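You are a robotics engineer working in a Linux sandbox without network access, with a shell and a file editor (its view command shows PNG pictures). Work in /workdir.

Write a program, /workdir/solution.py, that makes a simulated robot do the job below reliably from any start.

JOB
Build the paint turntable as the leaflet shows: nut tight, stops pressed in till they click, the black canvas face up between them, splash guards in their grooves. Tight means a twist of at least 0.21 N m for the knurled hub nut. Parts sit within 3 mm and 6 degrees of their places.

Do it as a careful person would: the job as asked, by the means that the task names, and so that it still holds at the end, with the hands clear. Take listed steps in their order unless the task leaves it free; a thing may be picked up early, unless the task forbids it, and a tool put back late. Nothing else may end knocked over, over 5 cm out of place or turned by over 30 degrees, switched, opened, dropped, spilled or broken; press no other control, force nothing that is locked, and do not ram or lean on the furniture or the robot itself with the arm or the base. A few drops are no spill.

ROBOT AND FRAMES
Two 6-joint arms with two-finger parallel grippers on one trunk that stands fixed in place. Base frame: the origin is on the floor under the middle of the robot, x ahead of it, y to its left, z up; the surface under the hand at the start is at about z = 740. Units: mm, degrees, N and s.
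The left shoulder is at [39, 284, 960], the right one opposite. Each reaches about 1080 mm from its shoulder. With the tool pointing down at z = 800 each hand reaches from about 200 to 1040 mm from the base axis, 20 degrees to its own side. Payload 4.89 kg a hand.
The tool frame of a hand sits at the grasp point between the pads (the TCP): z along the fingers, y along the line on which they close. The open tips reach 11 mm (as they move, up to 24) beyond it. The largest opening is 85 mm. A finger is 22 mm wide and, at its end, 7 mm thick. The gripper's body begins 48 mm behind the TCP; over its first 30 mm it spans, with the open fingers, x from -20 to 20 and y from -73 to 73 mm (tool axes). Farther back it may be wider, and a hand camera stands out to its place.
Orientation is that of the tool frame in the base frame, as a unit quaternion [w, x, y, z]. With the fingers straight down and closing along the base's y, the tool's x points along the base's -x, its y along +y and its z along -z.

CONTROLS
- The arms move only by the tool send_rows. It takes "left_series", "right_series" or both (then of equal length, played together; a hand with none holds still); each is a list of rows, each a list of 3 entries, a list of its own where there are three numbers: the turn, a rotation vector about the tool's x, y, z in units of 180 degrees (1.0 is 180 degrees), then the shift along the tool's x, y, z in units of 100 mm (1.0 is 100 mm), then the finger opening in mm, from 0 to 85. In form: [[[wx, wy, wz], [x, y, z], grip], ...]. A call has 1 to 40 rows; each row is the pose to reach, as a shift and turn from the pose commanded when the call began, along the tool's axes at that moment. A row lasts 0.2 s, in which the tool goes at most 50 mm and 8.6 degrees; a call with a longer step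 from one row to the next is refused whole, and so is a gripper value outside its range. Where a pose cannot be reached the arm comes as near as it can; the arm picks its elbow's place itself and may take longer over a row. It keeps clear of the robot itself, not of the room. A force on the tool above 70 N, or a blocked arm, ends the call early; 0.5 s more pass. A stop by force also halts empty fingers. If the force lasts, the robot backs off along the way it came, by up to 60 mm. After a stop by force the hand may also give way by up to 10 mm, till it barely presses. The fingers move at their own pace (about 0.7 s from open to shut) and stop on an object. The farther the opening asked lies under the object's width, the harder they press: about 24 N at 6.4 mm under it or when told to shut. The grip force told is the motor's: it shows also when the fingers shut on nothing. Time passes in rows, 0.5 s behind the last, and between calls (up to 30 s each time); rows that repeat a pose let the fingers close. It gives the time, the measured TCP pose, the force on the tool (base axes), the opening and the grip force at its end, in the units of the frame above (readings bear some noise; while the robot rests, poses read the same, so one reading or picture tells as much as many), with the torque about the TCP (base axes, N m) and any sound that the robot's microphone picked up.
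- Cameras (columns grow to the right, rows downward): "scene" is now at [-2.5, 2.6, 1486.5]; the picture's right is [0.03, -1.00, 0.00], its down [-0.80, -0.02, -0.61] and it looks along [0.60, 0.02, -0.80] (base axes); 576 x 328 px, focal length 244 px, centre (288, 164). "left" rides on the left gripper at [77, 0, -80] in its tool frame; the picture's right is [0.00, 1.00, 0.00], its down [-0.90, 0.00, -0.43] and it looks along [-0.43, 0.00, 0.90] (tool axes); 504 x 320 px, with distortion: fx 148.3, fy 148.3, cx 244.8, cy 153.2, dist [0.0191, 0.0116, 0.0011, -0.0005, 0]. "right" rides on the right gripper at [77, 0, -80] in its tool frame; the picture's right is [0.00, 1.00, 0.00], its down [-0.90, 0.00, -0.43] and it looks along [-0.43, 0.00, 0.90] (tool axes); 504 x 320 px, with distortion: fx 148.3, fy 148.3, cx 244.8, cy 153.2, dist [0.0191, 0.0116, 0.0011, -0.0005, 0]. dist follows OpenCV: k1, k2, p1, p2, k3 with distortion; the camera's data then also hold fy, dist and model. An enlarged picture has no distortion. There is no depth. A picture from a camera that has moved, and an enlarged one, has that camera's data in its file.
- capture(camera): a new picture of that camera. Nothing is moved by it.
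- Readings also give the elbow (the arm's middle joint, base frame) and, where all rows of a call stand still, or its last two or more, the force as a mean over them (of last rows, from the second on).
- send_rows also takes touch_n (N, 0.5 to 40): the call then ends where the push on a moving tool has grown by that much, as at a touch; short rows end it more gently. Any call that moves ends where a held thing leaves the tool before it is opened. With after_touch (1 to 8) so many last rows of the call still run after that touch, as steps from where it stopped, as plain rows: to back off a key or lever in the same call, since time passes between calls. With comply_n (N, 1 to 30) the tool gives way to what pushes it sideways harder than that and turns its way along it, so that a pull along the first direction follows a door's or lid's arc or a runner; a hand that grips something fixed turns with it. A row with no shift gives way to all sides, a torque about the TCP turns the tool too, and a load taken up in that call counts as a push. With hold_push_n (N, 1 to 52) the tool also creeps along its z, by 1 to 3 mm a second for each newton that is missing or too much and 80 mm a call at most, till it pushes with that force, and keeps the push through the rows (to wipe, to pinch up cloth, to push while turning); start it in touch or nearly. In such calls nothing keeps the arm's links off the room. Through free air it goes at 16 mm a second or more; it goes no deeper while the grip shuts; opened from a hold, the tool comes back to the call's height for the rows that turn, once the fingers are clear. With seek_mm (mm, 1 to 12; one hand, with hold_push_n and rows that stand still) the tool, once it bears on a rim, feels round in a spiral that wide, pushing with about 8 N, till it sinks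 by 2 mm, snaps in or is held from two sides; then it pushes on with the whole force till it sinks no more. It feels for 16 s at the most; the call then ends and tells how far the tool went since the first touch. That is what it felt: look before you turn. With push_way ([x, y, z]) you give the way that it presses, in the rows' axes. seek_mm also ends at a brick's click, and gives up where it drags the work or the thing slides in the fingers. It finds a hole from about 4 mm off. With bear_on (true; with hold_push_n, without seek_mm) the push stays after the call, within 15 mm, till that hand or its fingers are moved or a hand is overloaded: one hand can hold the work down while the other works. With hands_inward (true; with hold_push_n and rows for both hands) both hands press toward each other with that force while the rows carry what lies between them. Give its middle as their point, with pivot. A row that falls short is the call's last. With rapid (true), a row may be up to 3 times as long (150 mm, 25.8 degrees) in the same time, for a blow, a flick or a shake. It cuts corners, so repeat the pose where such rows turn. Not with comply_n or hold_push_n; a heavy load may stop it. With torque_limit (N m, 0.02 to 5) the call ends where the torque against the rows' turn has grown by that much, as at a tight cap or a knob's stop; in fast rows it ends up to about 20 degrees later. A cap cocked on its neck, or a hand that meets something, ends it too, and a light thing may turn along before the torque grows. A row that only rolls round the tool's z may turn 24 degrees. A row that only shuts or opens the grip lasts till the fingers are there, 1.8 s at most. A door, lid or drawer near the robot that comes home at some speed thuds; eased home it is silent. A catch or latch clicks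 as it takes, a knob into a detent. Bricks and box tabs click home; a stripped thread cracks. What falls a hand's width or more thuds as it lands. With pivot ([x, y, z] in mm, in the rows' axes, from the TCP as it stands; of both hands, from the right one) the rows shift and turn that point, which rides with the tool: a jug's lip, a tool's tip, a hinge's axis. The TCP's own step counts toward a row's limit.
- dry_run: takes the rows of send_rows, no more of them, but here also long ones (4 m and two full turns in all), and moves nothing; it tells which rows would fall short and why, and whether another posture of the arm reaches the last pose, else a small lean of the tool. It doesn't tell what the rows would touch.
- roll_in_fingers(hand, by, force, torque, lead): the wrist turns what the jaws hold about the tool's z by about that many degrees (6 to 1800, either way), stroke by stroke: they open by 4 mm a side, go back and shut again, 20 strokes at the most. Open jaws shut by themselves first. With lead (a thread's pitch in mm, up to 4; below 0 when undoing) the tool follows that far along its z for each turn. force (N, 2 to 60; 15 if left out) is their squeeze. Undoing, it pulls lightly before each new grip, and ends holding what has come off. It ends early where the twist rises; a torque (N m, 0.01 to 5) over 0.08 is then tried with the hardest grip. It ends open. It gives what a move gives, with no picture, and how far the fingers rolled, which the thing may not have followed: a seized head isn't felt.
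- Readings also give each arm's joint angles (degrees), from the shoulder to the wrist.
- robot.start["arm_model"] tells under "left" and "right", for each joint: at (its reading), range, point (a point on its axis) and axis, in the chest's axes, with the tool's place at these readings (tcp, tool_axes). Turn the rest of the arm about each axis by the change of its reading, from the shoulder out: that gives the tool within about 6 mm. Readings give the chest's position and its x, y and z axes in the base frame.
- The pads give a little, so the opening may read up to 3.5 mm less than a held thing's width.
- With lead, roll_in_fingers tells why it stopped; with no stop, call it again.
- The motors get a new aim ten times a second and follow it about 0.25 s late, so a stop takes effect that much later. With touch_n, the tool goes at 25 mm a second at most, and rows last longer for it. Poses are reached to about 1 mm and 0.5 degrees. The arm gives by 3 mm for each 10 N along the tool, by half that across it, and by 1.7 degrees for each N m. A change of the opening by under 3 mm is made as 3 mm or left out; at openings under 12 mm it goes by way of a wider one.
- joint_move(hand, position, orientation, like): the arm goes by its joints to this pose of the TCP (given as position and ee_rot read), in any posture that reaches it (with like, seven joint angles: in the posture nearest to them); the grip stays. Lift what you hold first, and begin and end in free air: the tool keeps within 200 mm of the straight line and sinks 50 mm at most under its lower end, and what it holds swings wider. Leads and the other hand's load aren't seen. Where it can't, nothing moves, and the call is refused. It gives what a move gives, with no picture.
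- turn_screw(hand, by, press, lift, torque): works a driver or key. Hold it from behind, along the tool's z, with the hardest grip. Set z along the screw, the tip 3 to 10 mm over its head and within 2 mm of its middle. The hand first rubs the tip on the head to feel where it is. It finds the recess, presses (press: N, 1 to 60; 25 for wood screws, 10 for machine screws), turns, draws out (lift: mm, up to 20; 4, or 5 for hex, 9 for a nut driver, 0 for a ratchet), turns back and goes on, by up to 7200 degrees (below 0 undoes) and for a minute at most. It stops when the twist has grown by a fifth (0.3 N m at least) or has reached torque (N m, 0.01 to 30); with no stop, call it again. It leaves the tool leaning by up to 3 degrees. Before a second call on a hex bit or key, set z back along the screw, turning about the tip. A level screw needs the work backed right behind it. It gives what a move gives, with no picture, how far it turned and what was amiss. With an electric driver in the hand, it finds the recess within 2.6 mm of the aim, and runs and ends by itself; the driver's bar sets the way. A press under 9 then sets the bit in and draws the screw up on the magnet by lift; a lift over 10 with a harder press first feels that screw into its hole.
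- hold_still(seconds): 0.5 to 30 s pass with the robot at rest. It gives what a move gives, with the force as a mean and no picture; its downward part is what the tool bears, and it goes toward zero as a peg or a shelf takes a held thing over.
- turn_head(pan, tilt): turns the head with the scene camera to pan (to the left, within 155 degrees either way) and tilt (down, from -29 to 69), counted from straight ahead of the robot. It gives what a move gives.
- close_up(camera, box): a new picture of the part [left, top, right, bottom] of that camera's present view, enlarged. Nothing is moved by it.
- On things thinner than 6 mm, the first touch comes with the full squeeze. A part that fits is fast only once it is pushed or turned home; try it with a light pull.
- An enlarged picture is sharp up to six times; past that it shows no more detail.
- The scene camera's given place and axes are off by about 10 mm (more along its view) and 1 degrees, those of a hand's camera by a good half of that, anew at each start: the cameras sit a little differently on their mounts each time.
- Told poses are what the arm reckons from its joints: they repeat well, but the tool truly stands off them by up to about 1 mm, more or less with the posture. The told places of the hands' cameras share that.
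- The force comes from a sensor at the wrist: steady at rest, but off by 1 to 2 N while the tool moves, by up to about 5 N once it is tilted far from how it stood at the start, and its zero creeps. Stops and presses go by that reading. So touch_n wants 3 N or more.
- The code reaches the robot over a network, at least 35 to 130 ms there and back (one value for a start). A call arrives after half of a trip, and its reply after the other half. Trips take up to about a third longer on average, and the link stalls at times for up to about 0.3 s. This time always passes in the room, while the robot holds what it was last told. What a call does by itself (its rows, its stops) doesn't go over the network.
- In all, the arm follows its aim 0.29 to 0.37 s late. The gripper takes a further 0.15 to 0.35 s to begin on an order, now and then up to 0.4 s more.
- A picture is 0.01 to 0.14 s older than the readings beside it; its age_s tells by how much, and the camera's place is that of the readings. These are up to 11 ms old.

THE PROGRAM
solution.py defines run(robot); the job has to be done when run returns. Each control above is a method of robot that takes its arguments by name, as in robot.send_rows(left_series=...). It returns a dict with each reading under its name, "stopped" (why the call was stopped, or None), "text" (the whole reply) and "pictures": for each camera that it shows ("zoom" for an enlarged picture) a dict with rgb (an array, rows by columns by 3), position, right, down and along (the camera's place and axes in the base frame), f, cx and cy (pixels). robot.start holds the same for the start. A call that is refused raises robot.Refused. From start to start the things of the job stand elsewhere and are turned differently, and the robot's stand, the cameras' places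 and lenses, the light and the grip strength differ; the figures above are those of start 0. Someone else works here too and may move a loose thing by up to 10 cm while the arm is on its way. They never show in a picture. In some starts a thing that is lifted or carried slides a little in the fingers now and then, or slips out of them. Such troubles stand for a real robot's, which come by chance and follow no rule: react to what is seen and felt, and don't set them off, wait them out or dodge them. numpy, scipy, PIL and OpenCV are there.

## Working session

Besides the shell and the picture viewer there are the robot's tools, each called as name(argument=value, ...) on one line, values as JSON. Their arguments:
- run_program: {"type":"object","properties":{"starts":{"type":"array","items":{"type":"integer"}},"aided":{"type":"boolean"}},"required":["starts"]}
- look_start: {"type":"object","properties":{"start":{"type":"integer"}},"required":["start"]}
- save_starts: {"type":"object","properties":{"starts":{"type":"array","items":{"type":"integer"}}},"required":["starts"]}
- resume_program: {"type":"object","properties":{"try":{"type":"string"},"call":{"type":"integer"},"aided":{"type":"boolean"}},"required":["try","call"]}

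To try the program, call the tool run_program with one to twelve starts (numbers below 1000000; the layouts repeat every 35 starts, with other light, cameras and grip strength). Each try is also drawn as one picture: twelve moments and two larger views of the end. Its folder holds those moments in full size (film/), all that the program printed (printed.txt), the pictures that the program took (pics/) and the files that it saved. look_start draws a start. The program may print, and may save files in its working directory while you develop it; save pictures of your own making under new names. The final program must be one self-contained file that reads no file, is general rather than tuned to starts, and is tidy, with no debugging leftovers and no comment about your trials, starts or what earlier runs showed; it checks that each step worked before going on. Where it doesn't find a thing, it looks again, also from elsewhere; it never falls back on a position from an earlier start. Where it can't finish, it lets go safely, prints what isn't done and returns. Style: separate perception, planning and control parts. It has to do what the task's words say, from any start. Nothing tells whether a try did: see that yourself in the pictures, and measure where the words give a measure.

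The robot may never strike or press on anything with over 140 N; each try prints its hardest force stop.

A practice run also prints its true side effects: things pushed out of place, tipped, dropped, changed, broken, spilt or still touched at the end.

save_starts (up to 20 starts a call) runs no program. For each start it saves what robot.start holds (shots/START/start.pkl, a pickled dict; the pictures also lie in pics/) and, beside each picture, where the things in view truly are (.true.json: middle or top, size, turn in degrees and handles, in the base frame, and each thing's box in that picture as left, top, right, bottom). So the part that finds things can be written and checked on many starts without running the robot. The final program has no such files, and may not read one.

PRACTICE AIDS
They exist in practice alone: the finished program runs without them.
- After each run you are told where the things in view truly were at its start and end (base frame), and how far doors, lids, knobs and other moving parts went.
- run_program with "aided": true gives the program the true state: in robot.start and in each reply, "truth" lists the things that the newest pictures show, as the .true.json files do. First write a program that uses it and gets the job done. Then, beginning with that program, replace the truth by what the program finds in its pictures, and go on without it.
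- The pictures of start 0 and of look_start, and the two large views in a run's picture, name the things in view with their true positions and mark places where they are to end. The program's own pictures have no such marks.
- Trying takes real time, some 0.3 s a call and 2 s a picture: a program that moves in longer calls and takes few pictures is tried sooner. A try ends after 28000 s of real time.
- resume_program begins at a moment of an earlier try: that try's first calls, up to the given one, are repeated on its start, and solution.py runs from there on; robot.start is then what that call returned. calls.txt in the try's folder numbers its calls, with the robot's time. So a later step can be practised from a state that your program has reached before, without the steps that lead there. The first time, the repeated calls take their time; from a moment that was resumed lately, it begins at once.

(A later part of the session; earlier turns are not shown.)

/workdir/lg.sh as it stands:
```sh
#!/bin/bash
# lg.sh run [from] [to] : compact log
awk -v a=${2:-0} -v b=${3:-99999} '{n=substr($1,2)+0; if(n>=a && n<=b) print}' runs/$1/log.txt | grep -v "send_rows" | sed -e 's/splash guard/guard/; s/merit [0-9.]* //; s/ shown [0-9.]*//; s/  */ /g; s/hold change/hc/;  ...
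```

run_program(starts=[37,40,44,50], aided=true)

```text
start 37: the program ran to its end; ended at 290 s after 159 calls; force stops 0; side effects: none; picture: runs/029_start37/film.png
truly, at the start (base frame, mm): turntable base middle [655.0, -60.0, 783.0], turned -180.0 degrees; wide washer middle [841.0, 71.0, 759.0], turned 180.0 degrees; wide washer middle [841.0, -1.0, 759.0], turned 180.0 degrees; thrust bearing middle [360.0, -46.0, 745.0], turned 95.0 degrees; turntable hub middle [459.0, -36.0, 768.0], turned 66.0 degrees; orange cross arm middle [981.0, -98.0, 747.0], turned -166.0 degrees; green cross arm middle [992.0, -226.0, 747.0], turned 144.0 degrees; black primed canvas middle [975.0, 20.0, 789.0], turned -180.0 degrees; splash guard middle [360.0, -103.0, 793.0], turned -180.0 degrees; splash guard middle [360.0, -137.0, 793.0], turned -180.0 degrees; splash guard middle [360.0, -173.0, 793.0], turned -180.0 degrees; splash guard middle [360.0, -207.0, 793.0], turned -180.0 degrees; knurled hub nut middle [261.0, 19.0, 747.0], turned 2.0 degrees; canvas stop middle [446.0, 85.0, 761.0], turned -180.0 degrees; canvas stop middle [392.0, 85.0, 761.0], turned -180.0 degrees; canvas stop middle [338.0, 85.0, 761.0], turned -180.0 degrees
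truly, at the end (base frame, mm): turntable base middle [655.0, -60.0, 783.0], turned 180.0 degrees; wide washer middle [841.0, 71.0, 759.0], turned 180.0 degrees; wide washer middle [655.0, -60.0, 758.0], turned 116.0 degrees; thrust bearing middle [360.0, -46.0, 745.0], turned 95.0 degrees; turntable hub middle [459.0, -36.0, 768.0], turned 66.0 degrees; orange cross arm middle [981.0, -98.0, 747.0], turned -166.0 degrees; green cross arm middle [992.0, -226.0, 747.0], turned 144.0 degrees; black primed canvas middle [975.0, 20.0, 789.0], turned -180.0 degrees; splash guard middle [360.0, -103.0, 793.0], turned -180.0 degrees; splash guard middle [360.0, -137.0, 793.0], turned -180.0 degrees; splash guard middle [360.0, -173.0, 793.0], turned -180.0 degrees; splash guard middle [360.0, -207.0, 793.0], turned -180.0 degrees; knurled hub nut middle [261.0, 19.0, 747.0], turned 2.0 degrees; canvas stop middle [446.0, 85.0, 761.0], turned -180.0 degrees; canvas stop middle [392.0, 85.0, 761.0], turned -180.0 degrees; canvas stop middle [338.0, 85.0, 761.0], turned -180.0 degrees
[47] washer: dropped
[154] FAILED lay the first washer on the base NoWay('the left arm does not reach [827. -14. 773.]')
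[154] Stopped, as the left arm does not reach [827. -14. 773.]. Not done: lay the first washer on the base; put on the thrust bearing; put on the hub; lay in the orange arm; lay the green arm across it; lay on the second washer; put on the nut; put in the stops; put in the splash guards.

start 40: the program ran to its end; ended at 1073 s after 458 calls; force stops 0; side effects: none; picture: runs/029_start40/film.png
truly, at the start (base frame, mm): turntable base middle [705.0, -110.0, 783.0], turned 180.0 degrees; wide washer middle [891.0, 21.0, 759.0], turned 180.0 degrees; wide washer middle [891.0, -51.0, 759.0], turned 180.0 degrees; thrust bearing middle [402.0, -51.0, 745.0], turned 101.0 degrees; turntable hub middle [513.0, -73.0, 768.0], turned -105.0 degrees; orange cross arm middle [988.0, 77.0, 747.0], turned -178.0 degrees; green cross arm middle [1028.0, -166.0, 747.0], turned 9.0 degrees; black primed canvas middle [1025.0, -30.0, 789.0], turned 180.0 degrees; splash guard middle [410.0, -153.0, 793.0], turned 180.0 degrees; splash guard middle [410.0, -188.0, 793.0], turned 180.0 degrees; splash guard middle [410.0, -223.0, 793.0], turned 180.0 degrees; splash guard middle [410.0, -258.0, 793.0], turned 180.0 degrees; knurled hub nut middle [285.0, -66.0, 747.0], turned -172.0 degrees; canvas stop middle [496.0, 35.0, 761.0], turned 180.0 degrees; canvas stop middle [442.0, 35.0, 761.0], turned 180.0 degrees; canvas stop middle [388.0, 35.0, 761.0], turned 180.0 degrees
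truly, at the end (base frame, mm): turntable base middle [706.0, -111.0, 783.0], turned 179.0 degrees; wide washer middle [706.0, -111.0, 809.0], turned 152.0 degrees; thrust bearing middle [705.0, -111.0, 764.0], turned 130.0 degrees; turntable hub middle [706.0, -111.0, 798.0], turned -133.0 degrees; orange cross arm middle [706.0, -111.0, 801.0], turned 135.0 degrees; green cross arm middle [706.0, -111.0, 801.0], turned 48.0 degrees; black primed canvas middle [1025.0, -30.0, 789.0], turned 180.0 degrees; splash guard middle [705.0, -234.0, 804.0], turned 179.0 degrees; splash guard middle [583.0, -110.0, 804.0], turned 90.0 degrees; splash guard middle [707.0, 12.0, 804.0], turned 179.0 degrees; splash guard middle [828.0, -113.0, 804.0], turned -91.0 degrees; knurled hub nut middle [706.0, -111.0, 826.0], turned -175.0 degrees; canvas stop middle [763.0, -167.0, 816.0], turned 134.0 degrees; canvas stop middle [476.0, -97.0, 752.0], turned 176.0 degrees; canvas stop middle [388.0, 35.0, 761.0], turned 180.0 degrees; canvas stop middle [334.0, 35.0, 761.0], turned 180.0 degrees
[56] washer: dropped
[85] thrust bearing: dropped
[112] hub: dropped
[135] orange cross arm: dropped
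[179] washer: dropped
[205] hub nut: dropped
[231] stop: dropped
[255] stop: dropped
[271] FAILED put in the stops Cramped('no hand can get at the stop')
[347] Again: put in the splash guards, as the right hand does not get to [ 831. -115.  913.].

start 44: the program ran to its end; ended at 298 s after 145 calls; force stops 0; side effects: none; picture: runs/029_start44/film.png
truly, at the start (base frame, mm): turntable base middle [705.0, -110.0, 783.0], turned -180.0 degrees; wide washer middle [891.0, 21.0, 759.0], turned 180.0 degrees; wide washer middle [891.0, -51.0, 759.0], turned 180.0 degrees; thrust bearing middle [439.0, -354.0, 745.0], turned -101.0 degrees; turntable hub middle [444.0, -65.0, 768.0], turned -120.0 degrees; orange cross arm middle [1003.0, -178.0, 747.0], turned 156.0 degrees; green cross arm middle [977.0, -343.0, 747.0], turned 109.0 degrees; black primed canvas middle [1025.0, -30.0, 789.0], turned -180.0 degrees; splash guard middle [410.0, -153.0, 793.0], turned -180.0 degrees; splash guard middle [410.0, -187.0, 793.0], turned -180.0 degrees; splash guard middle [410.0, -223.0, 793.0], turned -180.0 degrees; splash guard middle [410.0, -257.0, 793.0], turned -180.0 degrees; knurled hub nut middle [360.0, -78.0, 747.0], turned -138.0 degrees; canvas stop middle [496.0, 35.0, 761.0], turned -180.0 degrees; canvas stop middle [442.0, 35.0, 761.0], turned -180.0 degrees; canvas stop middle [388.0, 35.0, 761.0], turned -180.0 degrees
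truly, at the end (base frame, mm): turntable base middle [705.0, -110.0, 783.0], turned -180.0 degrees; wide washer middle [891.0, 21.0, 759.0], turned 180.0 degrees; wide washer middle [867.0, -58.0, 745.0], turned -176.0 degrees; turntable hub middle [444.0, -65.0, 768.0], turned -120.0 degrees; orange cross arm middle [1003.0, -178.0, 747.0], turned 156.0 degrees; green cross arm middle [977.0, -343.0, 747.0], turned 109.0 degrees; black primed canvas middle [1025.0, -30.0, 789.0], turned -180.0 degrees; splash guard middle [410.0, -153.0, 793.0], turned -180.0 degrees; splash guard middle [410.0, -187.0, 793.0], turned -180.0 degrees; splash guard middle [410.0, -223.0, 793.0], turned -180.0 degrees; splash guard middle [410.0, -257.0, 793.0], turned -180.0 degrees; knurled hub nut middle [360.0, -78.0, 747.0], turned -138.0 degrees; canvas stop middle [496.0, 35.0, 761.0], turned -180.0 degrees; canvas stop middle [442.0, 35.0, 761.0], turned -180.0 degrees; canvas stop middle [388.0, 35.0, 761.0], turned -180.0 degrees; canvas stop middle [334.0, 35.0, 761.0], turned -180.0 degrees
[59] washer: dropped
[71] washer: the fingers did not get round it
[83] washer: the fingers did not get round it
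[93] washer: the fingers did not get round it
[105] washer: the fingers did not get round it
[117] washer: the fingers did not get round it
[129] washer: the fingers did not get round it
[141] washer: the fingers did not get round it
[145] FAILED lay the first washer on the base Missing('the washer cannot be mounted')
[145] Traceback (most recent call last):
  File "solution.py", line 2383, in run
    try: _run(robot)
         ~~~~^^^^^^^
  File "solution.py", line 2262, in run
    job.perform(*steps[0])
    ~~~~~~~~~~~^^^^^^^^^^^
  File "solution.py", line 2430, in _perform3
    try: _pf(job, name, step)
         ~~~^^^^^^^^^^^^^^^^^
  File "solution.py", line 2237, in perform
    return step()
  File "solution.py", line 2373, in g
    if k: dump(job, k)
          ~~~~^^^^^^^^
  File "solution.py", line 2352, in dump
    d = dict(n=_S['n'], step=step, things=[[t.shape.name, _P(t.pose), things.index(t.parent) if t.parent else None] for t in things],
                                                                      ~~~~~~~~~~~~^^^^^^^^^^
ValueError: <<run_path>.Thing object at 0x7fb137c45160> is not in list

start 50: the simulator could not run this start; take another
```

```bash
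cd /workdir; ./lg.sh 029_start37 40 160 210 | cut -c1-210 | head -70
```

```text
[40 123s] stock [ 650.39 -246.67 740. ] 0.6086659130268636 [('washe', 841.0, 0.0), ('hub n', 261.0, 19.0), ('green', 992.0, -225.0), ('stop', 446.0, 86.0), ('thrus', 360.0, -46.0), ('stop', 392.0, 86.0), ('wash
[40 123s] === STEP 1 lay the first washer on the base cpu 32 pics 17
[41 130s] plan washer left cost 1.5 wide 47 drop 6.0
[42 130s] sight l washer sup 0.96 col 1.00 n 123 (1 fits) moved [ 0.3 -0.61] -0.0 | err [0.3 0.5 0. ] yaw 0.0 tt 0
[45 135s] seize l washer True width 32.9 force 24.8 tool [841.5 -1. 776.9] [-0. 0. -1.]
[47 139s] DROP washer call 2 row 1 of 7 [747.72 -54.56 807.2 ]
[47 139s] PRINT washer: dropped
[49 142s] resting washer reach 280 cpu 4 [([818.0, -15.0, 741.0], 0), ([812.0, -17.0, 758.0], 0), ([812.0, -17.0, 759.0], 0)] | truth [([841.0, 71.0, 759.0], 180.0, 0), ([817.0, -16.0, 745.0], 177.0, 13)]
[51 148s] resting washer reach 35 cpu 0 [([818.0, -15.0, 741.0], 0), ([811.0, -15.0, 759.0], 0), ([812.0, -15.0, 758.0], 0)] | truth [([841.0, 71.0, 759.0], 180.0, 0), ([817.0, -16.0, 745.0], 177.0, 13)]
[51 148s] found again washer [818.19 -15.2 740. ] | err [ 1.2 0.8 -4. ] yaw 0.0 tt 13
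[52 153s] plan washer left cost 5.0 wide 42 drop 0.0
[53 153s] sight l washer sup 0.78 col 1.00 n 107 (1 fits) moved [0.22 0.98] -0.0 | err [ 1.4 1.8 -4. ] yaw 0.0 tt 13
[58 161s] seize l washer True width 33.6 force 25.1 tool [818.4 -16.1 763.9] [ 0. -0. -1.]
[61 166s] sight l base sup 1.00 col 1.00 n 33 (1 fits) moved [1.37 0.33] -0.0 | err [0.1 0.4 0.5] yaw -0.0 tt 0
[63 168s] load l washer sup 0.98 col 0.53 n 116 (47 fits) hc [ 2.68 0.39 -3.97] [ 7.62 -9.94 0.4 ] | err [ 0.5 0.7 -0.2] yaw 0.0 tt 14
[66 175s] lower False off [0.14 0.13 8.49]
[69 178s] sight l base sup 1.00 col 1.00 n 33 (1 fits) moved [-0.17 0.18] 0.0 | err [-0.1 0.6 0.5] yaw -0.0 tt 0
[71 179s] load l washer sup 0.94 col 0.62 n 114 (2 fits) hc [ 0.07 -0.2 -0. ] [ 0.18 -0.14 0. ] | err [0.5 0.7 0.1] yaw 0.0 tt 2
[76 186s] lower False off [0.14 0.09 8.9 ]
[79 189s] sight l base sup 1.00 col 1.00 n 33 (1 fits) moved [-0.1 -0.05] 0.0 | err [-0.2 0.5 0.5] yaw -0.0 tt 0
[81 191s] load l washer sup 0.95 col 0.55 n 114 (2 fits) hc [-0.09 0.01 -0. ] [ 0.21 -0.02 0. ] | err [0.6 1.1 0.2] yaw 0.0 tt 1
[86 198s] lower False off [-0.41 -0.53 8.9 ]
[89 201s] sight l base sup 1.00 col 1.00 n 33 (1 fits) moved [0.16 0.08] 0.0 | err [-0. 0.6 0.5] yaw -0.0 tt 0
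[91 202s] load l washer sup 0.96 col 0.72 n 115 (2 fits) hc [-0.17 0.04 -0. ] [ 0.18 -0.09 0. ] | err [ 0.3 1. -0.1] yaw 0.0 tt 1
[97 210s] lower False off [ 1.04 0.41 26.2 ]
[100 212s] sight l base sup 1.00 col 1.00 n 33 (1 fits) moved [-0.1 -0.2] 0.0 | err [-0.1 0.4 0.5] yaw -0.0 tt 0
[102 214s] load l washer sup 0.92 col 0.70 n 116 (2 fits) hc [-0.02 0.07 -0. ] [ 0.16 -0.07 0. ] | err [0.3 1.2 0.1] yaw 0.0 tt 1
[115 230s] lower False off [ 0.34 0.59 13.12]
[118 233s] sight l base sup 1.00 col 1.00 n 33 (1 fits) moved [-0.05 0.02] 0.0 | err [-0.2 0.4 0.5] yaw -0.0 tt 0
[120 234s] load l washer sup 0.94 col 0.54 n 115 (2 fits) hc [-0.29 0.25 -0. ] [0.13 0.03 0. ] | err [ 0.7 1.1 -0.1] yaw 0.0 tt 1
[123 238s] lower False off [ 0.29 -0.35 26.91]
[126 241s] sight l base sup 1.00 col 1.00 n 33 (1 fits) moved [-0.03 0.26] 0.0 | err [-0.2 0.7 0.5] yaw -0.0 tt 0
[128 242s] load l washer sup 0.95 col 0.94 n 116 (47 fits) hc [ 0.39 -0.01 -0.5 ] [ 1.51 -7.22 -0.19] | err [0. 0.7 0.4] yaw 0.0 tt 8
[136 254s] lower False off [ 0.25 0.02 11.53]
[139 257s] sight l base sup 0.97 col 1.00 n 25 (1 fits) moved [ 0.11 -0.06] 0.0 | err [-0.1 0.6 0.5] yaw -0.0 tt 0
[141 258s] load l washer sup 0.90 col 0.93 n 116 (2 fits) hc [ 0.23 -0.28 -0. ] [ 0.07 -0.6 0. ] | err [0.6 0.4 0.6] yaw 0.0 tt 1
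[145 264s] lower False off [ 0.51 -0.21 11.44]
[148 268s] sight l base sup 1.00 col 1.00 n 21 (1 fits) moved [-0. -0.02] 0.0 | err [-0.1 0.6 0.5] yaw -0.0 tt 0
[150 269s] load l washer sup 0.92 col 0.84 n 117 (2 fits) hc [ 0.49 0.01 -0. ] [ 0.04 -0.48 0. ] | err [-0.5 0.7 1. ] yaw 0.0 tt 1
[153 274s] lower False off [ 0.09 -0.01 11.77]
[154 276s] PRINT FAILED lay the first washer on the base NoWay('the left arm does not reach [827. -14. 773.]')
[154 276s] PRINT Stopped, as the left arm does not reach [827. -14. 773.]. Not done: lay the first washer on the base; put on the thrust bearing; put on the hub; lay in the orange arm; lay the green arm across 
[159 290s] END cpu 47 pics 39
```

```bash
cd /workdir; ./lg.sh 029_start44 50 95 230 | head -40; grep -A8 "^\[6[4-9]" runs/029_start44/log.txt | grep send_rows | cut -c1-200 | head
```

```text
[50 140s] stock [ 702.62 -298.88 740. ] -1.0587064015542487 [('washe', 892.0, -51.0), ('hub n', 360.0, -78.0), ('stop', 496.0, 34.0), ('thrus', 440.0, -355.0), ('splas', 411.0, -188.0), ('stop', 442.0, 35.0), ('green', 978.0, -344
[50 140s] === STEP 1 lay the first washer on the base cpu 35 pics 22
[52 155s] plan washer right cost 2.3 wide 47 drop 6.0
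[53 155s] sight r washer sup 0.98 col 1.00 n 124 (1 fits) moved [0.37 0.43] 0.0 | err [1.6 0.6 0. ] yaw 0.0 tt 0
[56 161s] seize r washer True width 33.9 force 28.2 tool [892.6 -50.7 776.5] [ 0. -0. -1.]
[59 165s] DROP washer call 2 row 0 of 6 [813.99 -77.63 811.4 ]
[59 165s] PRINT washer: dropped
[61 167s] resting washer reach 280 cpu 4 [([869.0, -57.0, 741.0], 0), ([865.0, -59.0, 758.0], 0), ([864.0, -59.0, 759.0], 0)] | truth [([891.0, 21.0, 759.0], 180.0, 0), ([867.0, -58.0, 745.0], -176.0, 13)]
[63 174s] resting washer reach 35 cpu 1 [([870.0, -57.0, 741.0], 0), ([864.0, -58.0, 759.0], 0), ([864.0, -57.0, 758.0], 0)] | truth [([891.0, 21.0, 759.0], 180.0, 0), ([867.0, -58.0, 745.0], -176.0, 13)]
[63 174s] found again washer [869.62 -56.99 740. ] | err [ 2.6 1. -4. ] yaw 0.0 tt 13
[64 177s] plan washer right cost 6.5 wide 42 drop 0.0
[65 177s] sight r washer sup 0.81 col 1.00 n 100 (1 fits) moved [0.05 0.18] -0.0 | err [ 2.7 1.2 -4. ] yaw 0.0 tt 13
[71 184s] PRINT washer: the fingers did not get round it
[73 187s] resting washer reach 280 cpu 3 [([869.0, -57.0, 741.0], 0), ([864.0, -58.0, 758.0], 0), ([864.0, -58.0, 759.0], 0)] | truth [([891.0, 21.0, 759.0], 180.0, 0), ([867.0, -58.0, 745.0], -176.0, 13)]
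[75 192s] resting washer reach 35 cpu 0 [([870.0, -57.0, 741.0], 0), ([865.0, -58.0, 758.0], 0), ([864.0, -57.0, 759.0], 0)] | truth [([891.0, 21.0, 759.0], 180.0, 0), ([867.0, -58.0, 745.0], -176.0, 13)]
[75 192s] found again washer [869.86 -57.06 740. ] | err [ 2.9 0.9 -4. ] yaw 0.0 tt 13
[76 195s] plan washer right cost 6.5 wide 42 drop 0.0
[77 195s] sight r washer sup 0.81 col 1.00 n 100 (1 fits) moved [0.13 0.38] -0.0 | err [ 3. 1.3 -4. ] yaw 0.0 tt 13
[83 203s] PRINT washer: the fingers did not get round it
[85 205s] resting washer reach 280 cpu 3 [([869.0, -57.0, 741.0], 0), ([864.0, -58.0, 758.0], 0), ([864.0, -58.0, 759.0], 0)] | truth [([891.0, 21.0, 759.0], 180.0, 0), ([867.0, -58.0, 745.0], -176.0, 13)]
[87 210s] resting washer reach 35 cpu 0 [([869.0, -57.0, 741.0], 0), ([864.0, -57.0, 758.0], 0), ([864.0, -57.0, 759.0], 0)] | truth [([891.0, 21.0, 759.0], 180.0, 0), ([867.0, -58.0, 745.0], -176.0, 13)]
[87 210s] found again washer [869.48 -57.09 740. ] | err [ 2.5 0.9 -4. ] yaw 0.0 tt 13
[88 213s] plan washer right cost 6.5 wide 42 drop 0.0
[89 213s] sight r washer sup 0.80 col 1.00 n 100 (1 fits) moved [0.22 0.53] -0.0 | err [ 2.7 1.4 -4. ] yaw 0.0 tt 13
[93 219s] PRINT washer: the fingers did not get round it
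[95 221s] resting washer reach 280 cpu 3 [([869.0, -57.0, 741.0], 0), ([864.0, -57.0, 758.0], 0), ([864.0, -57.0, 759.0], 0)] | truth [([891.0, 21.0, 759.0], 180.0, 0), ([867.0, -58.0, 745.0], -176.0, 13)]
[69 182s]    send_rows [('r', [869.3, -57.1, 767.4], [0.3, -0.2, 0.3], 42.9)] stopped in row 7 (right hand): the force on the tool changed by as much as was asked; the commanded pose now l  
[81 200s]    send_rows [('r', [870.6, -56.7, 767.7], [-0.7, 0.0, 0.9], 41.9)] stopped in row 8 (right hand): the force on the tool changed by as much as was asked; the commanded pose now l  
```

```bash
cd /workdir; ./lg.sh 029_start40 50 275 250 | grep -v "^\S* \S* lower True\|sight . base\|=== STEP" | cut -c1-240
```

```text
[51 155s] plan washer right cost 2.2 wide 47 drop 6.0
[52 155s] sight r washer sup 0.98 col 1.00 n 124 (1 fits) moved [2.13 0.65] 0.0 | err [ 1.8 -0.2 0. ] yaw 0.0 tt 0
[55 160s] seize r washer True width 33.8 force 20.5 tool [893. -51.6 776.9] [-0. -0.01 -1. ]
[56 162s] DROP washer call 1 row 2 of 7 [892.14 -51.83 789.1 ]
[56 162s] PRINT washer: dropped
[58 164s] resting washer reach 280 cpu 4 [([893.0, -52.0, 758.0], 0), ([893.0, -52.0, 759.0], 0)] | truth [([891.0, 21.0, 759.0], 180.0, 0), ([891.0, -52.0, 759.0], -179.0, 0)]
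[60 171s] resting washer reach 35 cpu 0 [([893.0, -52.0, 759.0], 0), ([893.0, -52.0, 758.0], 0)] | truth [([891.0, 21.0, 759.0], 180.0, 0), ([891.0, -52.0, 759.0], -179.0, 0)]
[60 171s] found again washer [892.58 -51.69 758. ] | err [1.6 0.3 0. ] yaw 0.0 tt 0
[61 174s] plan washer right cost 2.3 wide 47 drop 6.0
[62 174s] sight r washer sup 0.98 col 1.00 n 123 (1 fits) moved [0.23 0.09] 0.0 | err [1.8 0.4 0. ] yaw 0.0 tt 0
[64 179s] seize r washer True width 33.8 force 20.1 tool [892.6 -51.7 776.2] [-0. 0. -1.]
[69 185s] load r washer sup 0.96 col 1.00 n 106 (2 fits) hc [-0.83 -0.15 -0. ] [ 0. -0. -0.] | err [ 3.1 0.9 -0.9] yaw 0.0 tt 0
[77 195s] sight r washer sup 1.00 col 0.98 n 70 (1 fits) moved [0.48 0.04] 0.0 | err [ 2.1 -0. 0. ] yaw 0.0 tt 0
[79 210s] plan thrust bearing left cost 1.3 wide 53 drop 0.0
[80 210s] sight l thrust bearing sup 0.93 col 1.00 n 142 (1 fits) moved [-0.12 -0.46] 0.0 | err [-0.4 -0.7 0.5] yaw 0.0 tt 0
[83 215s] seize l thrust bearing True width 38.9 force 18.1 tool [401. -52. 765.] [-0. 0. -1.]
[85 219s] DROP thrust bearing call 2 row 0 of 14 [408.06 -54.05 815.8 ]
[85 219s] PRINT thrust bearing: dropped
[87 222s] resting thrust bearing reach 280 cpu 2 [([397.0, -45.0, 745.0], 0)] | truth [([397.0, -45.0, 745.0], 104.0, 0)]
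[89 227s] resting thrust bearing reach 35 cpu 0 [([397.0, -45.0, 745.0], 0)] | truth [([397.0, -45.0, 745.0], 104.0, 0)]
[89 227s] found again thrust bearing [397.28 -44.76 740. ] | err [0.3 0.2 0.5] yaw 0.0 tt 0
[90 232s] plan thrust bearing left cost 1.4 wide 53 drop 0.0
[91 232s] sight l thrust bearing sup 0.93 col 1.00 n 142 (1 fits) moved [ 0.03 -0.49] 0.0 | err [ 0.3 -0.3 0.5] yaw 0.0 tt 0
[93 236s] seize l thrust bearing True width 38.9 force 17.5 tool [396.8 -45.4 765.2] [-0. 0. -1.]
[98 244s] load l thrust bearing sup 0.98 col 0.53 n 117 (2 fits) hc [-0.01 0.31 -0. ] [-0.04 0.97 0. ] | err [-0.2 -0.9 -0.9] yaw 0.0 tt 0
[106 255s] sight l thrust bearing sup 0.85 col 0.99 n 129 (1 fits) moved [ 0.09 -0.46] 0.0 | err [-0.5 -1.3 0.5] yaw 0.0 tt 0
[107 259s] plan hub left cost 0.7 wide 69 drop 0.0
[108 259s] sight l hub sup 0.84 col 0.96 n 302 (1 fits) moved [ 0.14 -0.06] -0.2 | err [-0.7 -0.7 0.5] yaw -0.5 tt 0
[111 265s] seize l hub True width 55.4 force 20.5 tool [512.8 -73.8 765.8] [-0.01 0.01 -1. ]
[112 267s] DROP hub call 1 row 1 of 6 [511.68 -73.27 761.5 ]
[112 267s] PRINT hub: dropped
[114 271s] resting hub reach 280 cpu 11 [([511.0, -73.0, 752.0], 0), ([512.0, -73.0, 752.0], 0), ([512.0, -73.0, 752.0], 0)] | truth [([511.0, -72.0, 768.0], -105.0, 0)]
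[116 284s] resting hub reach 35 cpu 1 [([511.0, -73.0, 752.0], 0)] | truth [([511.0, -72.0, 768.0], -105.0, 0)]
[116 284s] found again hub [511.11 -72.93 740. ] | err [ 0.1 -0.9 0.5] yaw 0.3 tt 0
[117 289s] plan hub left cost 0.7 wide 69 drop 0.0
[118 289s] sight l hub sup 0.85 col 1.00 n 302 (1 fits) moved [0.1 0.05] -0.2 | err [ 0.2 -0.9 0.5] yaw 0.1 tt 0
[120 295s] seize l hub True width 55.4 force 21.0 tool [511.5 -72.7 766. ] [ 0. 0. -1.]
[125 302s] load l hub sup 0.82 col 0.99 n 193 (2 fits) hc [-0.17 0.23 0. ] [ 0.05 -0.5 0.23] | err [-0.3 -1.2 -0. ] yaw -0.5 tt 0
[130 310s] sight l hub sup 0.85 col 0.99 n 302 (1 fits) moved [-0.64 0.11] 0.5 | err [-0.1 -1. 0.5] yaw -0.6 tt 0
[131 315s] plan orange cross arm left cost 1.5 wide 38 drop 0.0
[132 315s] sight l orange cross arm sup 0.79 col 0.96 n 210 (1 fits) moved [-0.74 -0.19] -0.3 | err [-0.8 -1.2 0. ] yaw -0.1 tt 0
[134 320s] seize l orange cross arm True width 24.1 force 22.9 tool [928.8 73.9 769. ] [ 0.34 0.01 -0.94]
[135 322s] DROP orange cross arm call 1 row 2 of 7 [987.15 75.61 770.94]
[135 322s] PRINT orange cross arm: dropped
[137 324s] resting orange cross arm reach 280 cpu 5 [([987.0, 75.0, 744.0], 0), ([987.0, 75.0, 744.0], 0), ([987.0, 75.0, 744.0], 0)] | truth [([987.0, 76.0, 747.0], -178.0, 0)]
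[139 331s] resting orange cross arm reach 35 cpu 2 [([986.0, 75.0, 744.0], 0), ([986.0, 75.0, 744.0], 0), ([985.0, 75.0, 744.0], 0)] | truth [([987.0, 76.0, 747.0], -178.0, 0)]
[139 331s] found again orange cross arm [986.43 75.33 740. ] | err [-0.6 -0.7 0. ] yaw -0.3 tt 0
[140 336s] plan orange cross arm left cost 1.5 wide 38 drop 0.0
[141 336s] sight l orange cross arm sup 0.80 col 0.96 n 210 (1 fits) moved [ 0.43 -0.14] -0.0 | err [-0.1 -0.8 0. ] yaw -0.3 tt 0
[143 341s] seize l orange cross arm True width 24.1 force 20.1 tool [928.4 73.5 769.1] [ 0.34 0.01 -0.94]
[146 347s] sight l hub sup 0.86 col 1.00 n 287 (1 fits) moved [-0.2 -0.1] -0.0 | err [-0.3 -1.1 0.5] yaw -0.6 tt 0
[148 348s] load l orange cross arm sup 0.83 col 0.97 n 179 (2 fits) hc [ 0.04 -0.18 0. ] [-0.03 -0.17 -0.14] | err [ 0.2 -0.6 -0.2] yaw -0.5 tt 0
[155 359s] sight l orange cross arm sup 0.82 col 0.95 n 193 (1 fits) moved [-0.22 -0.35] 0.1 | err [-0.5 -1.5 0. ] yaw -0.6 tt 0
[157 376s] plan green cross arm right cost 2.3 wide 38 drop 0.0
[158 376s] sight r green cross arm sup 0.88 col 0.85 n 201 (1 fits) moved [3.57 1.36] 0.1 | err [ 2.7 -0.1 0. ] yaw -0.3 tt 0
[161 382s] seize r green cross arm True width 24.1 force 18.2 tool [ 962.1 -176.2 768.3] [ 0.17 0.03 -0.99]
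[164 389s] sight r orange cross arm sup 0.90 col 0.92 n 119 (1 fits) moved [1.59 1.77] 0.0 | err [1. 0.3 0. ] yaw -0.5 tt 0
[166 391s] load r green cross arm sup 0.87 col 1.00 n 191 (47 fits) hc [ 2.16 -1.4 5.18] [-0.06 3.96 0.25] | err [ 2.1 1.4 -0.3] yaw 0.0 tt 4
[173 402s] sight r green cross arm sup 0.80 col 0.99 n 185 (1 fits) moved [0.73 0.15] -0.3 | err [1.8 1.5 0. ] yaw 0.2 tt 0
[175 417s] plan washer left cost 3.5 wide 47 drop 7.5
[176 417s] sight l washer sup 0.96 col 1.00 n 124 (1 fits) moved [-0.04 -0.58] -0.0 | err [-0.2 -1.4 0. ] yaw 0.0 tt 0
[178 423s] seize l washer True width 32.8 force 17.6 tool [887.9 20.3 777. ] [ 0.13 -0.03 -0.99]
[179 425s] DROP washer call 1 row 2 of 7 [889.92 19.95 789.4 ]
[179 425s] PRINT washer: dropped
[181 427s] resting washer reach 280 cpu 5 [([892.0, 19.0, 758.0], 0), ([891.0, 19.0, 759.0], 0)] | truth [([891.0, 20.0, 759.0], -179.0, 0), ([705.0, -110.0, 758.0], -149.0, 0)]
[183 434s] resting washer reach 35 cpu 0 [([891.0, 19.0, 759.0], 0), ([892.0, 19.0, 758.0], 0)] | truth [([891.0, 20.0, 759.0], -179.0, 0), ([705.0, -110.0, 758.0], -149.0, 0)]
[183 434s] found again washer [891.24 19.32 758. ] | err [ 0.2 -0.7 0. ] yaw 0.0 tt 0
[185 439s] plan washer left cost 3.6 wide 47 drop 7.5
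[186 439s] sight l washer sup 0.97 col 1.00 n 124 (1 fits) moved [-0.13 -0.32] -0.0 | err [ 0.1 -1. 0. ] yaw 0.0 tt 0
[188 443s] seize l washer True width 32.8 force 18.3 tool [888. 19.6 775.9] [ 0.14 -0.03 -0.99]
[191 449s] sight l hub sup 0.74 col 0.00 n 138 (2 fits) moved [0.13 0.05] -0.2 | err [-0.2 -1.1 0.5] yaw -0.9 tt 0
[193 450s] load l washer sup 0.99 col 0.99 n 104 (47 fits) hc [ 2.09 -0.43 -1.29] [2.43 0.56 0.3 ] | err [-0. -1.2 0.4] yaw 0.0 tt 3
[198 458s] sight l washer sup 0.96 col 0.92 n 79 (1 fits) moved [ 0.48 -0.08] 0.0 | err [-0.7 -1.1 0. ] yaw 0.0 tt 0
[199 464s] plan hub nut left cost 1.7 wide 45 drop 0.0
[200 464s] sight l hub nut sup 0.87 col 1.00 n 126 (1 fits) moved [ 0.1 -0.55] 0.0 | err [-0.2 -0. 0. ] yaw 0.0 tt 0
[203 470s] seize l hub nut True width 31.7 force 21.0 tool [285.2 -65.8 766.1] [ 0. -0. -1.]
[205 475s] DROP hub nut call 2 row 4 of 19 [353.38 -97.37 861. ]
[205 475s] PRINT hub nut: dropped
[207 478s] resting hub nut reach 280 cpu 2 [([301.0, -73.0, 747.0], 0)] | truth [([302.0, -73.0, 747.0], -177.0, 0)]
[209 482s] resting hub nut reach 35 cpu 5 [([301.0, -73.0, 747.0], 0), ([301.0, -73.0, 747.0], 0), ([302.0, -73.0, 747.0], 0)] | truth [([302.0, -73.0, 747.0], -177.0, 0)]
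[209 482s] found again hub nut [301.35 -73.01 740. ] | err [-0.7 -0. 0. ] yaw 0.0 tt 0
[210 492s] plan hub nut left cost 1.7 wide 45 drop 0.0
[211 492s] sight l hub nut sup 0.88 col 1.00 n 126 (1 fits) moved [ 0.12 -0.05] 0.0 | err [-0.5 -0.1 0. ] yaw 0.0 tt 0
[213 496s] seize l hub nut True width 31.3 force 20.5 tool [301.5 -73.3 765.7] [-0. -0. -1.]
[216 504s] sight l hub sup 0.70 col 0.00 n 160 (2 fits) moved [ 0.26 -0.1 ] -0.0 | err [ 0.1 -1.2 0.5] yaw -0.9 tt 0
[218 505s] load l hub nut sup 0.88 col 1.00 n 111 (2 fits) hc [ 0.14 -0.14 0. ] [-0.16 -0.15 -0. ] | err [-0.2 -1. 0.3] yaw 0.0 tt 0
[223 512s] sight l hub nut sup 0.92 col 1.00 n 126 (1 fits) moved [ 0.17 -0.15] 0.0 | err [-0.8 -0.3 0. ] yaw 0.0 tt 0
[225 514s] sight l green cross arm sup 0.59 col 1.00 n 189 (5 fits) moved [-2.52 -2.23] 0.3 | err [-0.3 -0.8 0. ] yaw 0.2 tt 0
[226 514s] sight l orange cross arm sup 0.83 col 1.00 n 150 (1 fits) moved [0.93 0.59] -0.3 | err [-0.1 -0.4 0. ] yaw 0.2 tt 0
[227 519s] plan stop left cost 1.3 wide 39 drop 0.0
[228 519s] sight l stop sup 0.95 col 0.95 n 112 (1 fits) moved [ 0.38 -0.14] -0.0 | err [ 0.1 -0.5 0. ] yaw 0.0 tt 0
[230 524s] seize l stop True width 25.9 force 20.1 tool [495.6 34.9 779.9] [-0. 0.01 -1. ]
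[231 526s] DROP stop call 1 row 2 of 7 [497.15 34.49 783.5 ]
[231 526s] PRINT stop: dropped
[233 529s] resting stop reach 280 cpu 2 [([496.0, 35.0, 762.0], 0), ([497.0, 35.0, 759.0], 0)] | truth [([497.0, 35.0, 761.0], 178.0, 0), ([442.0, 35.0, 761.0], 180.0, 0), ([388.0, 35.0, 761.0], 180.0, 0)]
[235 533s] resting stop reach 35 cpu 0 [([496.0, 35.0, 759.0], 0), ([496.0, 35.0, 762.0], 0)] | truth [([497.0, 35.0, 761.0], 178.0, 0), ([442.0, 35.0, 761.0], 180.0, 0), ([388.0, 35.0, 761.0], 180.0, 0)]
[235 533s] found again stop [496.41 35.13 754. ] | err [-0.6 0.1 0. ] yaw 0.0 tt 0
[236 537s] plan stop left cost 1.3 wide 39 drop 0.0
[237 537s] sight l stop sup 0.97 col 0.96 n 111 (1 fits) moved [ 0.4 -0.2] -0.0 | err [-0.2 -0.1 0. ] yaw 0.0 tt 0
[239 542s] seize l stop True width 25.9 force 20.7 tool [496.8 35.1 780.2] [ 0. -0. -1.]
[242 548s] sight l orange cross arm sup 0.92 col 1.00 n 66 (1 fits) moved [-0.89 0.03] 0.1 | err [-1. -0.3 0. ] yaw 0.4 tt 0
[244 550s] load l stop sup 0.96 col 0.76 n 93 (2 fits) hc [-0.19 -0.43 -0. ] [-0.03 -0.25 -0. ] | err [-0.1 -1. -0.2] yaw 0.0 tt 0
[249 557s] sight l stop sup 0.97 col 1.00 n 112 (1 fits) moved [-0.2 0.17] -0.0 | err [-0.2 -0.7 0. ] yaw 0.0 tt 0
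[250 563s] plan stop left cost 1.1 wide 39 drop 0.0
[251 563s] sight l stop sup 0.96 col 0.96 n 112 (1 fits) moved [-0.35 -0.24] -0.0 | err [-0. -0.7 0. ] yaw 0.0 tt 0
[253 568s] seize l stop True width 25.9 force 20.2 tool [442.3 33.9 780.4] [ 0. 0. -1.]
[255 572s] DROP stop call 2 row 2 of 9 [550.43 -48.15 839.3 ]
[255 572s] PRINT stop: dropped
[257 575s] resting stop reach 280 cpu 6 [([475.0, -97.0, 746.0], 5), ([475.0, -97.0, 746.0], 5), ([475.0, -97.0, 747.0], 10)] | truth [([785.0, -110.0, 816.0], 178.0, 0), ([476.0, -97.0, 752.0], 176.0, 126), ([388.0, 35.0, 761.0], 180.0, 0)
[259 583s] resting stop reach 35 cpu 2 [([475.0, -96.0, 754.0], 127), ([475.0, -95.0, 753.0], 125), ([475.0, -95.0, 753.0], 125)] | truth [([785.0, -110.0, 816.0], 178.0, 0), ([476.0, -97.0, 752.0], 176.0, 126), ([388.0, 35.0, 761.0], 180.0
[259 583s] found again stop [474.87 -91.88 756.93] | err [-0.9 -0.4 0.7] yaw 0.0 tt 126
[261 589s] sight l green cross arm sup 0.65 col 1.00 n 190 (5 fits) moved [ 0.95 -0.06] -0.1 | err [-0.3 -0.8 0. ] yaw 0.3 tt 0
[262 589s] sight l orange cross arm sup 0.89 col 1.00 n 116 (1 fits) moved [-0.27 0.09] 0.0 | err [-0.4 -0.3 0. ] yaw 0.3 tt 0
[270 613s] sight l green cross arm sup 0.80 col 1.00 n 195 (5 fits) moved [0.37 2.81] 3.2 | err [-0.1 -0.4 0. ] yaw -0.6 tt 0
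[271 613s] sight l orange cross arm sup 0.68 col 0.93 n 162 (5 fits) moved [-0.56 -0.43] -2.9 | err [-0.4 -0.4 0. ] yaw -0.4 tt 0
[271 613s] PRINT FAILED put in the stops Cramped('no hand can get at the stop')
[274 628s] plan guard right cost 1.2 wide 22 drop 0.0
[275 628s] sight r guard sup 0.99 col 0.89 n 124 (1 fits) moved [2.1 0.79] 0.1 | err [1.6 0.5 0.5] yaw -0.1 tt 0
```

```bash
cd /workdir; ./lg.sh 029_start40 271 460 200 | grep -v "=== STEP" | cut -c1-190; sed -n '/^\[34[0-7] /p' runs/029_start40/log.txt | cut -c1-200
```

```text
[271 613s] sight l orange cross arm sup 0.68 col 0.93 n 162 (5 fits) moved [-0.56 -0.43] -2.9 | err [-0.4 -0.4 0. ] yaw -0.4 tt 0
[271 613s] PRINT FAILED put in the stops Cramped('no hand can get at the stop')
[274 628s] plan guard right cost 1.2 wide 22 drop 0.0
[275 628s] sight r guard sup 0.99 col 0.89 n 124 (1 fits) moved [2.1 0.79] 0.1 | err [1.6 0.5 0.5] yaw -0.1 tt 0
[278 634s] seize r guard True width 4.7 force 23.8 tool [ 394.5 -257. 842.6] [-0.01 0.01 -1. ]
[281 643s] sight r base sup 0.91 col 0.94 n 228 (1 fits) moved [2.33 1.48] -0.0 | err [1.8 0.4 0.5] yaw -0.2 tt 0
[285 660s] load r guard sup 0.87 col 1.00 n 116 (2 fits) hc [-0.67 -0. -1.23] [ 0.01 -0.25 0.02] | err [-0.1 1.5 0.6] yaw -0.5 tt 0
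[298 678s] lower False off [ 0.4 1.5 28.55]
[301 682s] sight r base sup 0.91 col 0.98 n 215 (1 fits) moved [0.07 0.1 ] 0.0 | err [1.9 0.5 0.5] yaw -0.2 tt 0
[305 699s] load r guard sup 0.30 col 0.00 n 197 (60 fits) hc [-24.03 0.13 -10.95] [ -0.08 -19.21 -0.01] | err [0.2 2.1 0.8] yaw 0.3 tt 19
[311 712s] lower False off [ 0.1 0.69 26.87]
[314 716s] sight r base sup 0.92 col 0.99 n 204 (1 fits) moved [ 0.27 -0.57] -0.3 | err [2.2 0.9 0.5] yaw -0.4 tt 0
[318 733s] load r guard sup 0.33 col 0.00 n 193 (60 fits) hc [-17.97 -0. -18.45] [ -0. -18.71 0.01] | err [0.2 1.8 1.2] yaw -0.5 tt 19
[326 750s] lower False off [ 0.75 0.27 37.28]
[329 753s] sight r base sup 0.97 col 1.00 n 76 (1 fits) moved [ 0.29 -0.24] -0.1 | err [2.5 0.7 0.5] yaw -0.6 tt 0
[334 769s] load r guard sup 0.76 col 0.18 n 180 (60 fits) hc [ -7.27 0.1 -17.06] [ -0.01 -13.24 0.04] | err [-0.1 1. 3. ] yaw -0.4 tt 14
[343 799s] load r guard sup 0.86 col 0.60 n 98 (2 fits) hc [-2.92 -0.3 8. ] [0.01 2.23 0.01] | err [ 0.8 0.4 -0.6] yaw -0.1 tt 2
[345 804s] lower True off [-0.12 -0.2 -1.07]
[347 807s] PRINT Again: put in the guards, as the right hand does not get to [ 831. -115. 913.].
[349 811s] plan guard right cost 1.2 wide 22 drop 0.0
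[350 811s] sight r guard sup 0.98 col 0.84 n 158 (4 fits) moved [1.08 6.11] 0.0 | err [2.6 2.8 0.5] yaw -0.1 tt 3
[353 817s] seize r guard True width 5.0 force 23.5 tool [ 393.7 -254.1 841.6] [-0. -0.01 -1. ]
[356 825s] sight r base sup 0.91 col 0.87 n 216 (1 fits) moved [-0.19 -0.47] -0.1 | err [1.3 0.2 0.5] yaw 0.4 tt 0
[360 842s] load r guard sup 0.90 col 1.00 n 120 (2 fits) hc [ 0.12 1.2 -0.94] [0.01 0.07 0.01] | err [-0.5 2.6 1.1] yaw 0.3 tt 0
[365 848s] lower False off [ 0.39 -1.16 71.26]
[368 851s] sight r base sup 0.90 col 0.85 n 217 (1 fits) moved [0.3 0.12] -0.0 | err [1.6 0.3 0.5] yaw 0.4 tt 0
[373 868s] load r guard sup 0.74 col 0.00 n 195 (60 fits) hc [ 0.09 -0.1 -0.4 ] [ 0. 0.23 -0. ] | err [-0.5 2.4 1.7] yaw 0.3 tt 0
[378 876s] lower False off [-0.41 0.12 71.72]
[381 879s] sight r base sup 0.90 col 0.86 n 218 (1 fits) moved [-0.46 -0.26] -0.0 | err [1.1 0. 0.5] yaw 0.4 tt 0
[386 897s] load r guard sup 0.77 col 0.13 n 195 (60 fits) hc [2.12 0.5 4.25] [-0.01 1.57 -0.03] | err [-1. 1.6 1.3] yaw -0.5 tt 1
[389 909s] lower True off [-1.12 0.97 1.91]
[392 912s] sight r guard sup 0.99 col 0.74 n 120 (1 fits) moved [-0.28 0.06] 0.0 | err [1.3 0.8 0.5] yaw 0.4 tt 0
[395 929s] plan guard left cost 0.4 wide 22 drop 0.0
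[396 929s] sight l guard sup 0.74 col 0.87 n 145 (3 fits) moved [0.67 6.4 ] -0.1 | err [0. 2.3 0.5] yaw -0.2 tt 4
[399 935s] seize l guard True width 5.0 force 23.8 tool [ 393.5 -219.7 841.8] [ 0. -0.01 -1. ]
[402 942s] sight l base sup 0.85 col 0.94 n 153 (1 fits) moved [-2.28 -0.84] -0.0 | err [-1.1 -0.8 0.5] yaw 0.4 tt 0
[408 956s] load l guard sup 0.92 col 0.60 n 117 (2 fits) hc [ 0.91 -0.3 -0.81] [-0.05 0.22 0.01] | err [-0.4 -0.8 0.5] yaw 0.4 tt 0
[412 965s] lower True off [0.58 0.15 0.78]
[415 968s] sight l guard sup 0.72 col 0.74 n 156 (1 fits) moved [1.09 0.2 ] -0.0 | err [ 0.3 -1.1 0.5] yaw 0.3 tt 0
[416 973s] plan guard left cost 0.5 wide 22 drop 0.0
[417 973s] sight l guard sup 0.92 col 0.60 n 140 (1 fits) moved [ 0.57 -0.65] -0.1 | err [ 0.4 -0.5 0.5] yaw -0.2 tt 0
[420 978s] seize l guard True width 4.7 force 23.8 tool [ 393.4 -188.2 842.4] [-0. -0. -1.]
[423 987s] sight l base sup 0.87 col 0.91 n 156 (1 fits) moved [ 0.46 -0.28] -0.0 | err [-0.7 -1.1 0.5] yaw 0.3 tt 0
[427 998s] load l guard sup 0.86 col 1.00 n 139 (2 fits) hc [ 0.95 0. -0.59] [-0.05 -0.13 0. ] | err [-1. -0.7 0.1] yaw 0.0 tt 0
[431 1007s] lower True off [0.32 0.19 0.46]
[434 1010s] sight l guard sup 0.74 col 0.85 n 156 (1 fits) moved [ 0.77 -0.48] 0.1 | err [ 0.6 -1.1 0.5] yaw -0.6 tt 0
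[436 1022s] plan guard right cost 0.6 wide 22 drop 0.0
[437 1022s] sight r guard sup 0.99 col 0.90 n 122 (1 fits) moved [2.07 0.5 ] 0.1 | err [1.9 0.6 0.5] yaw -0.2 tt 0
[440 1028s] seize r guard True width 4.7 force 23.7 tool [ 395.2 -151.7 842.4] [ 0.01 -0. -1. ]
[443 1035s] sight r base sup 0.85 col 0.92 n 120 (1 fits) moved [1.85 0.93] 0.1 | err [ 1.2 -0.1 0.5] yaw 0.4 tt 0
[447 1052s] load r guard sup 0.80 col 0.78 n 173 (2 fits) hc [ 1.37 -0.1 0.28] [0.03 0.34 0.01] | err [ 1.1 0.7 -0.3] yaw -0.5 tt 0
[454 1064s] lower True off [ 0.05 -0.47 -0.09]
[457 1067s] sight r guard sup 0.99 col 0.89 n 124 (1 fits) moved [ 0.98 -0.77] -0.1 | err [ 1.9 -0.4 0.5] yaw 0.3 tt 0
[458 1073s] END cpu 167 pics 112
[343 799s] load r splash guard merit 0.78 sup 0.86 col 0.60 shown 0.49 n 98 (2 fits) hold change [-2.92 -0.3   8.  ] [0.01 2.23 0.01]  | err [ 0.8  0.4 -0.6] yaw -0.1 truetilt 2
[345 804s]    send_rows [('r', [406.7, -258.4, 835.1], [1.8, -0.6, -0.1], 4.7)] stopped in row 15 (right hand): the force on the tool changed by as much as was asked; the commanded pose now   
[345 804s] lower True off [-0.12 -0.2  -1.07]
[347 807s] PRINT Again: put in the splash guards, as the right hand does not get to [ 831. -115.  913.].
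[347 807s] === STEP 13 put in the splash guards cpu 147 pics 92
```

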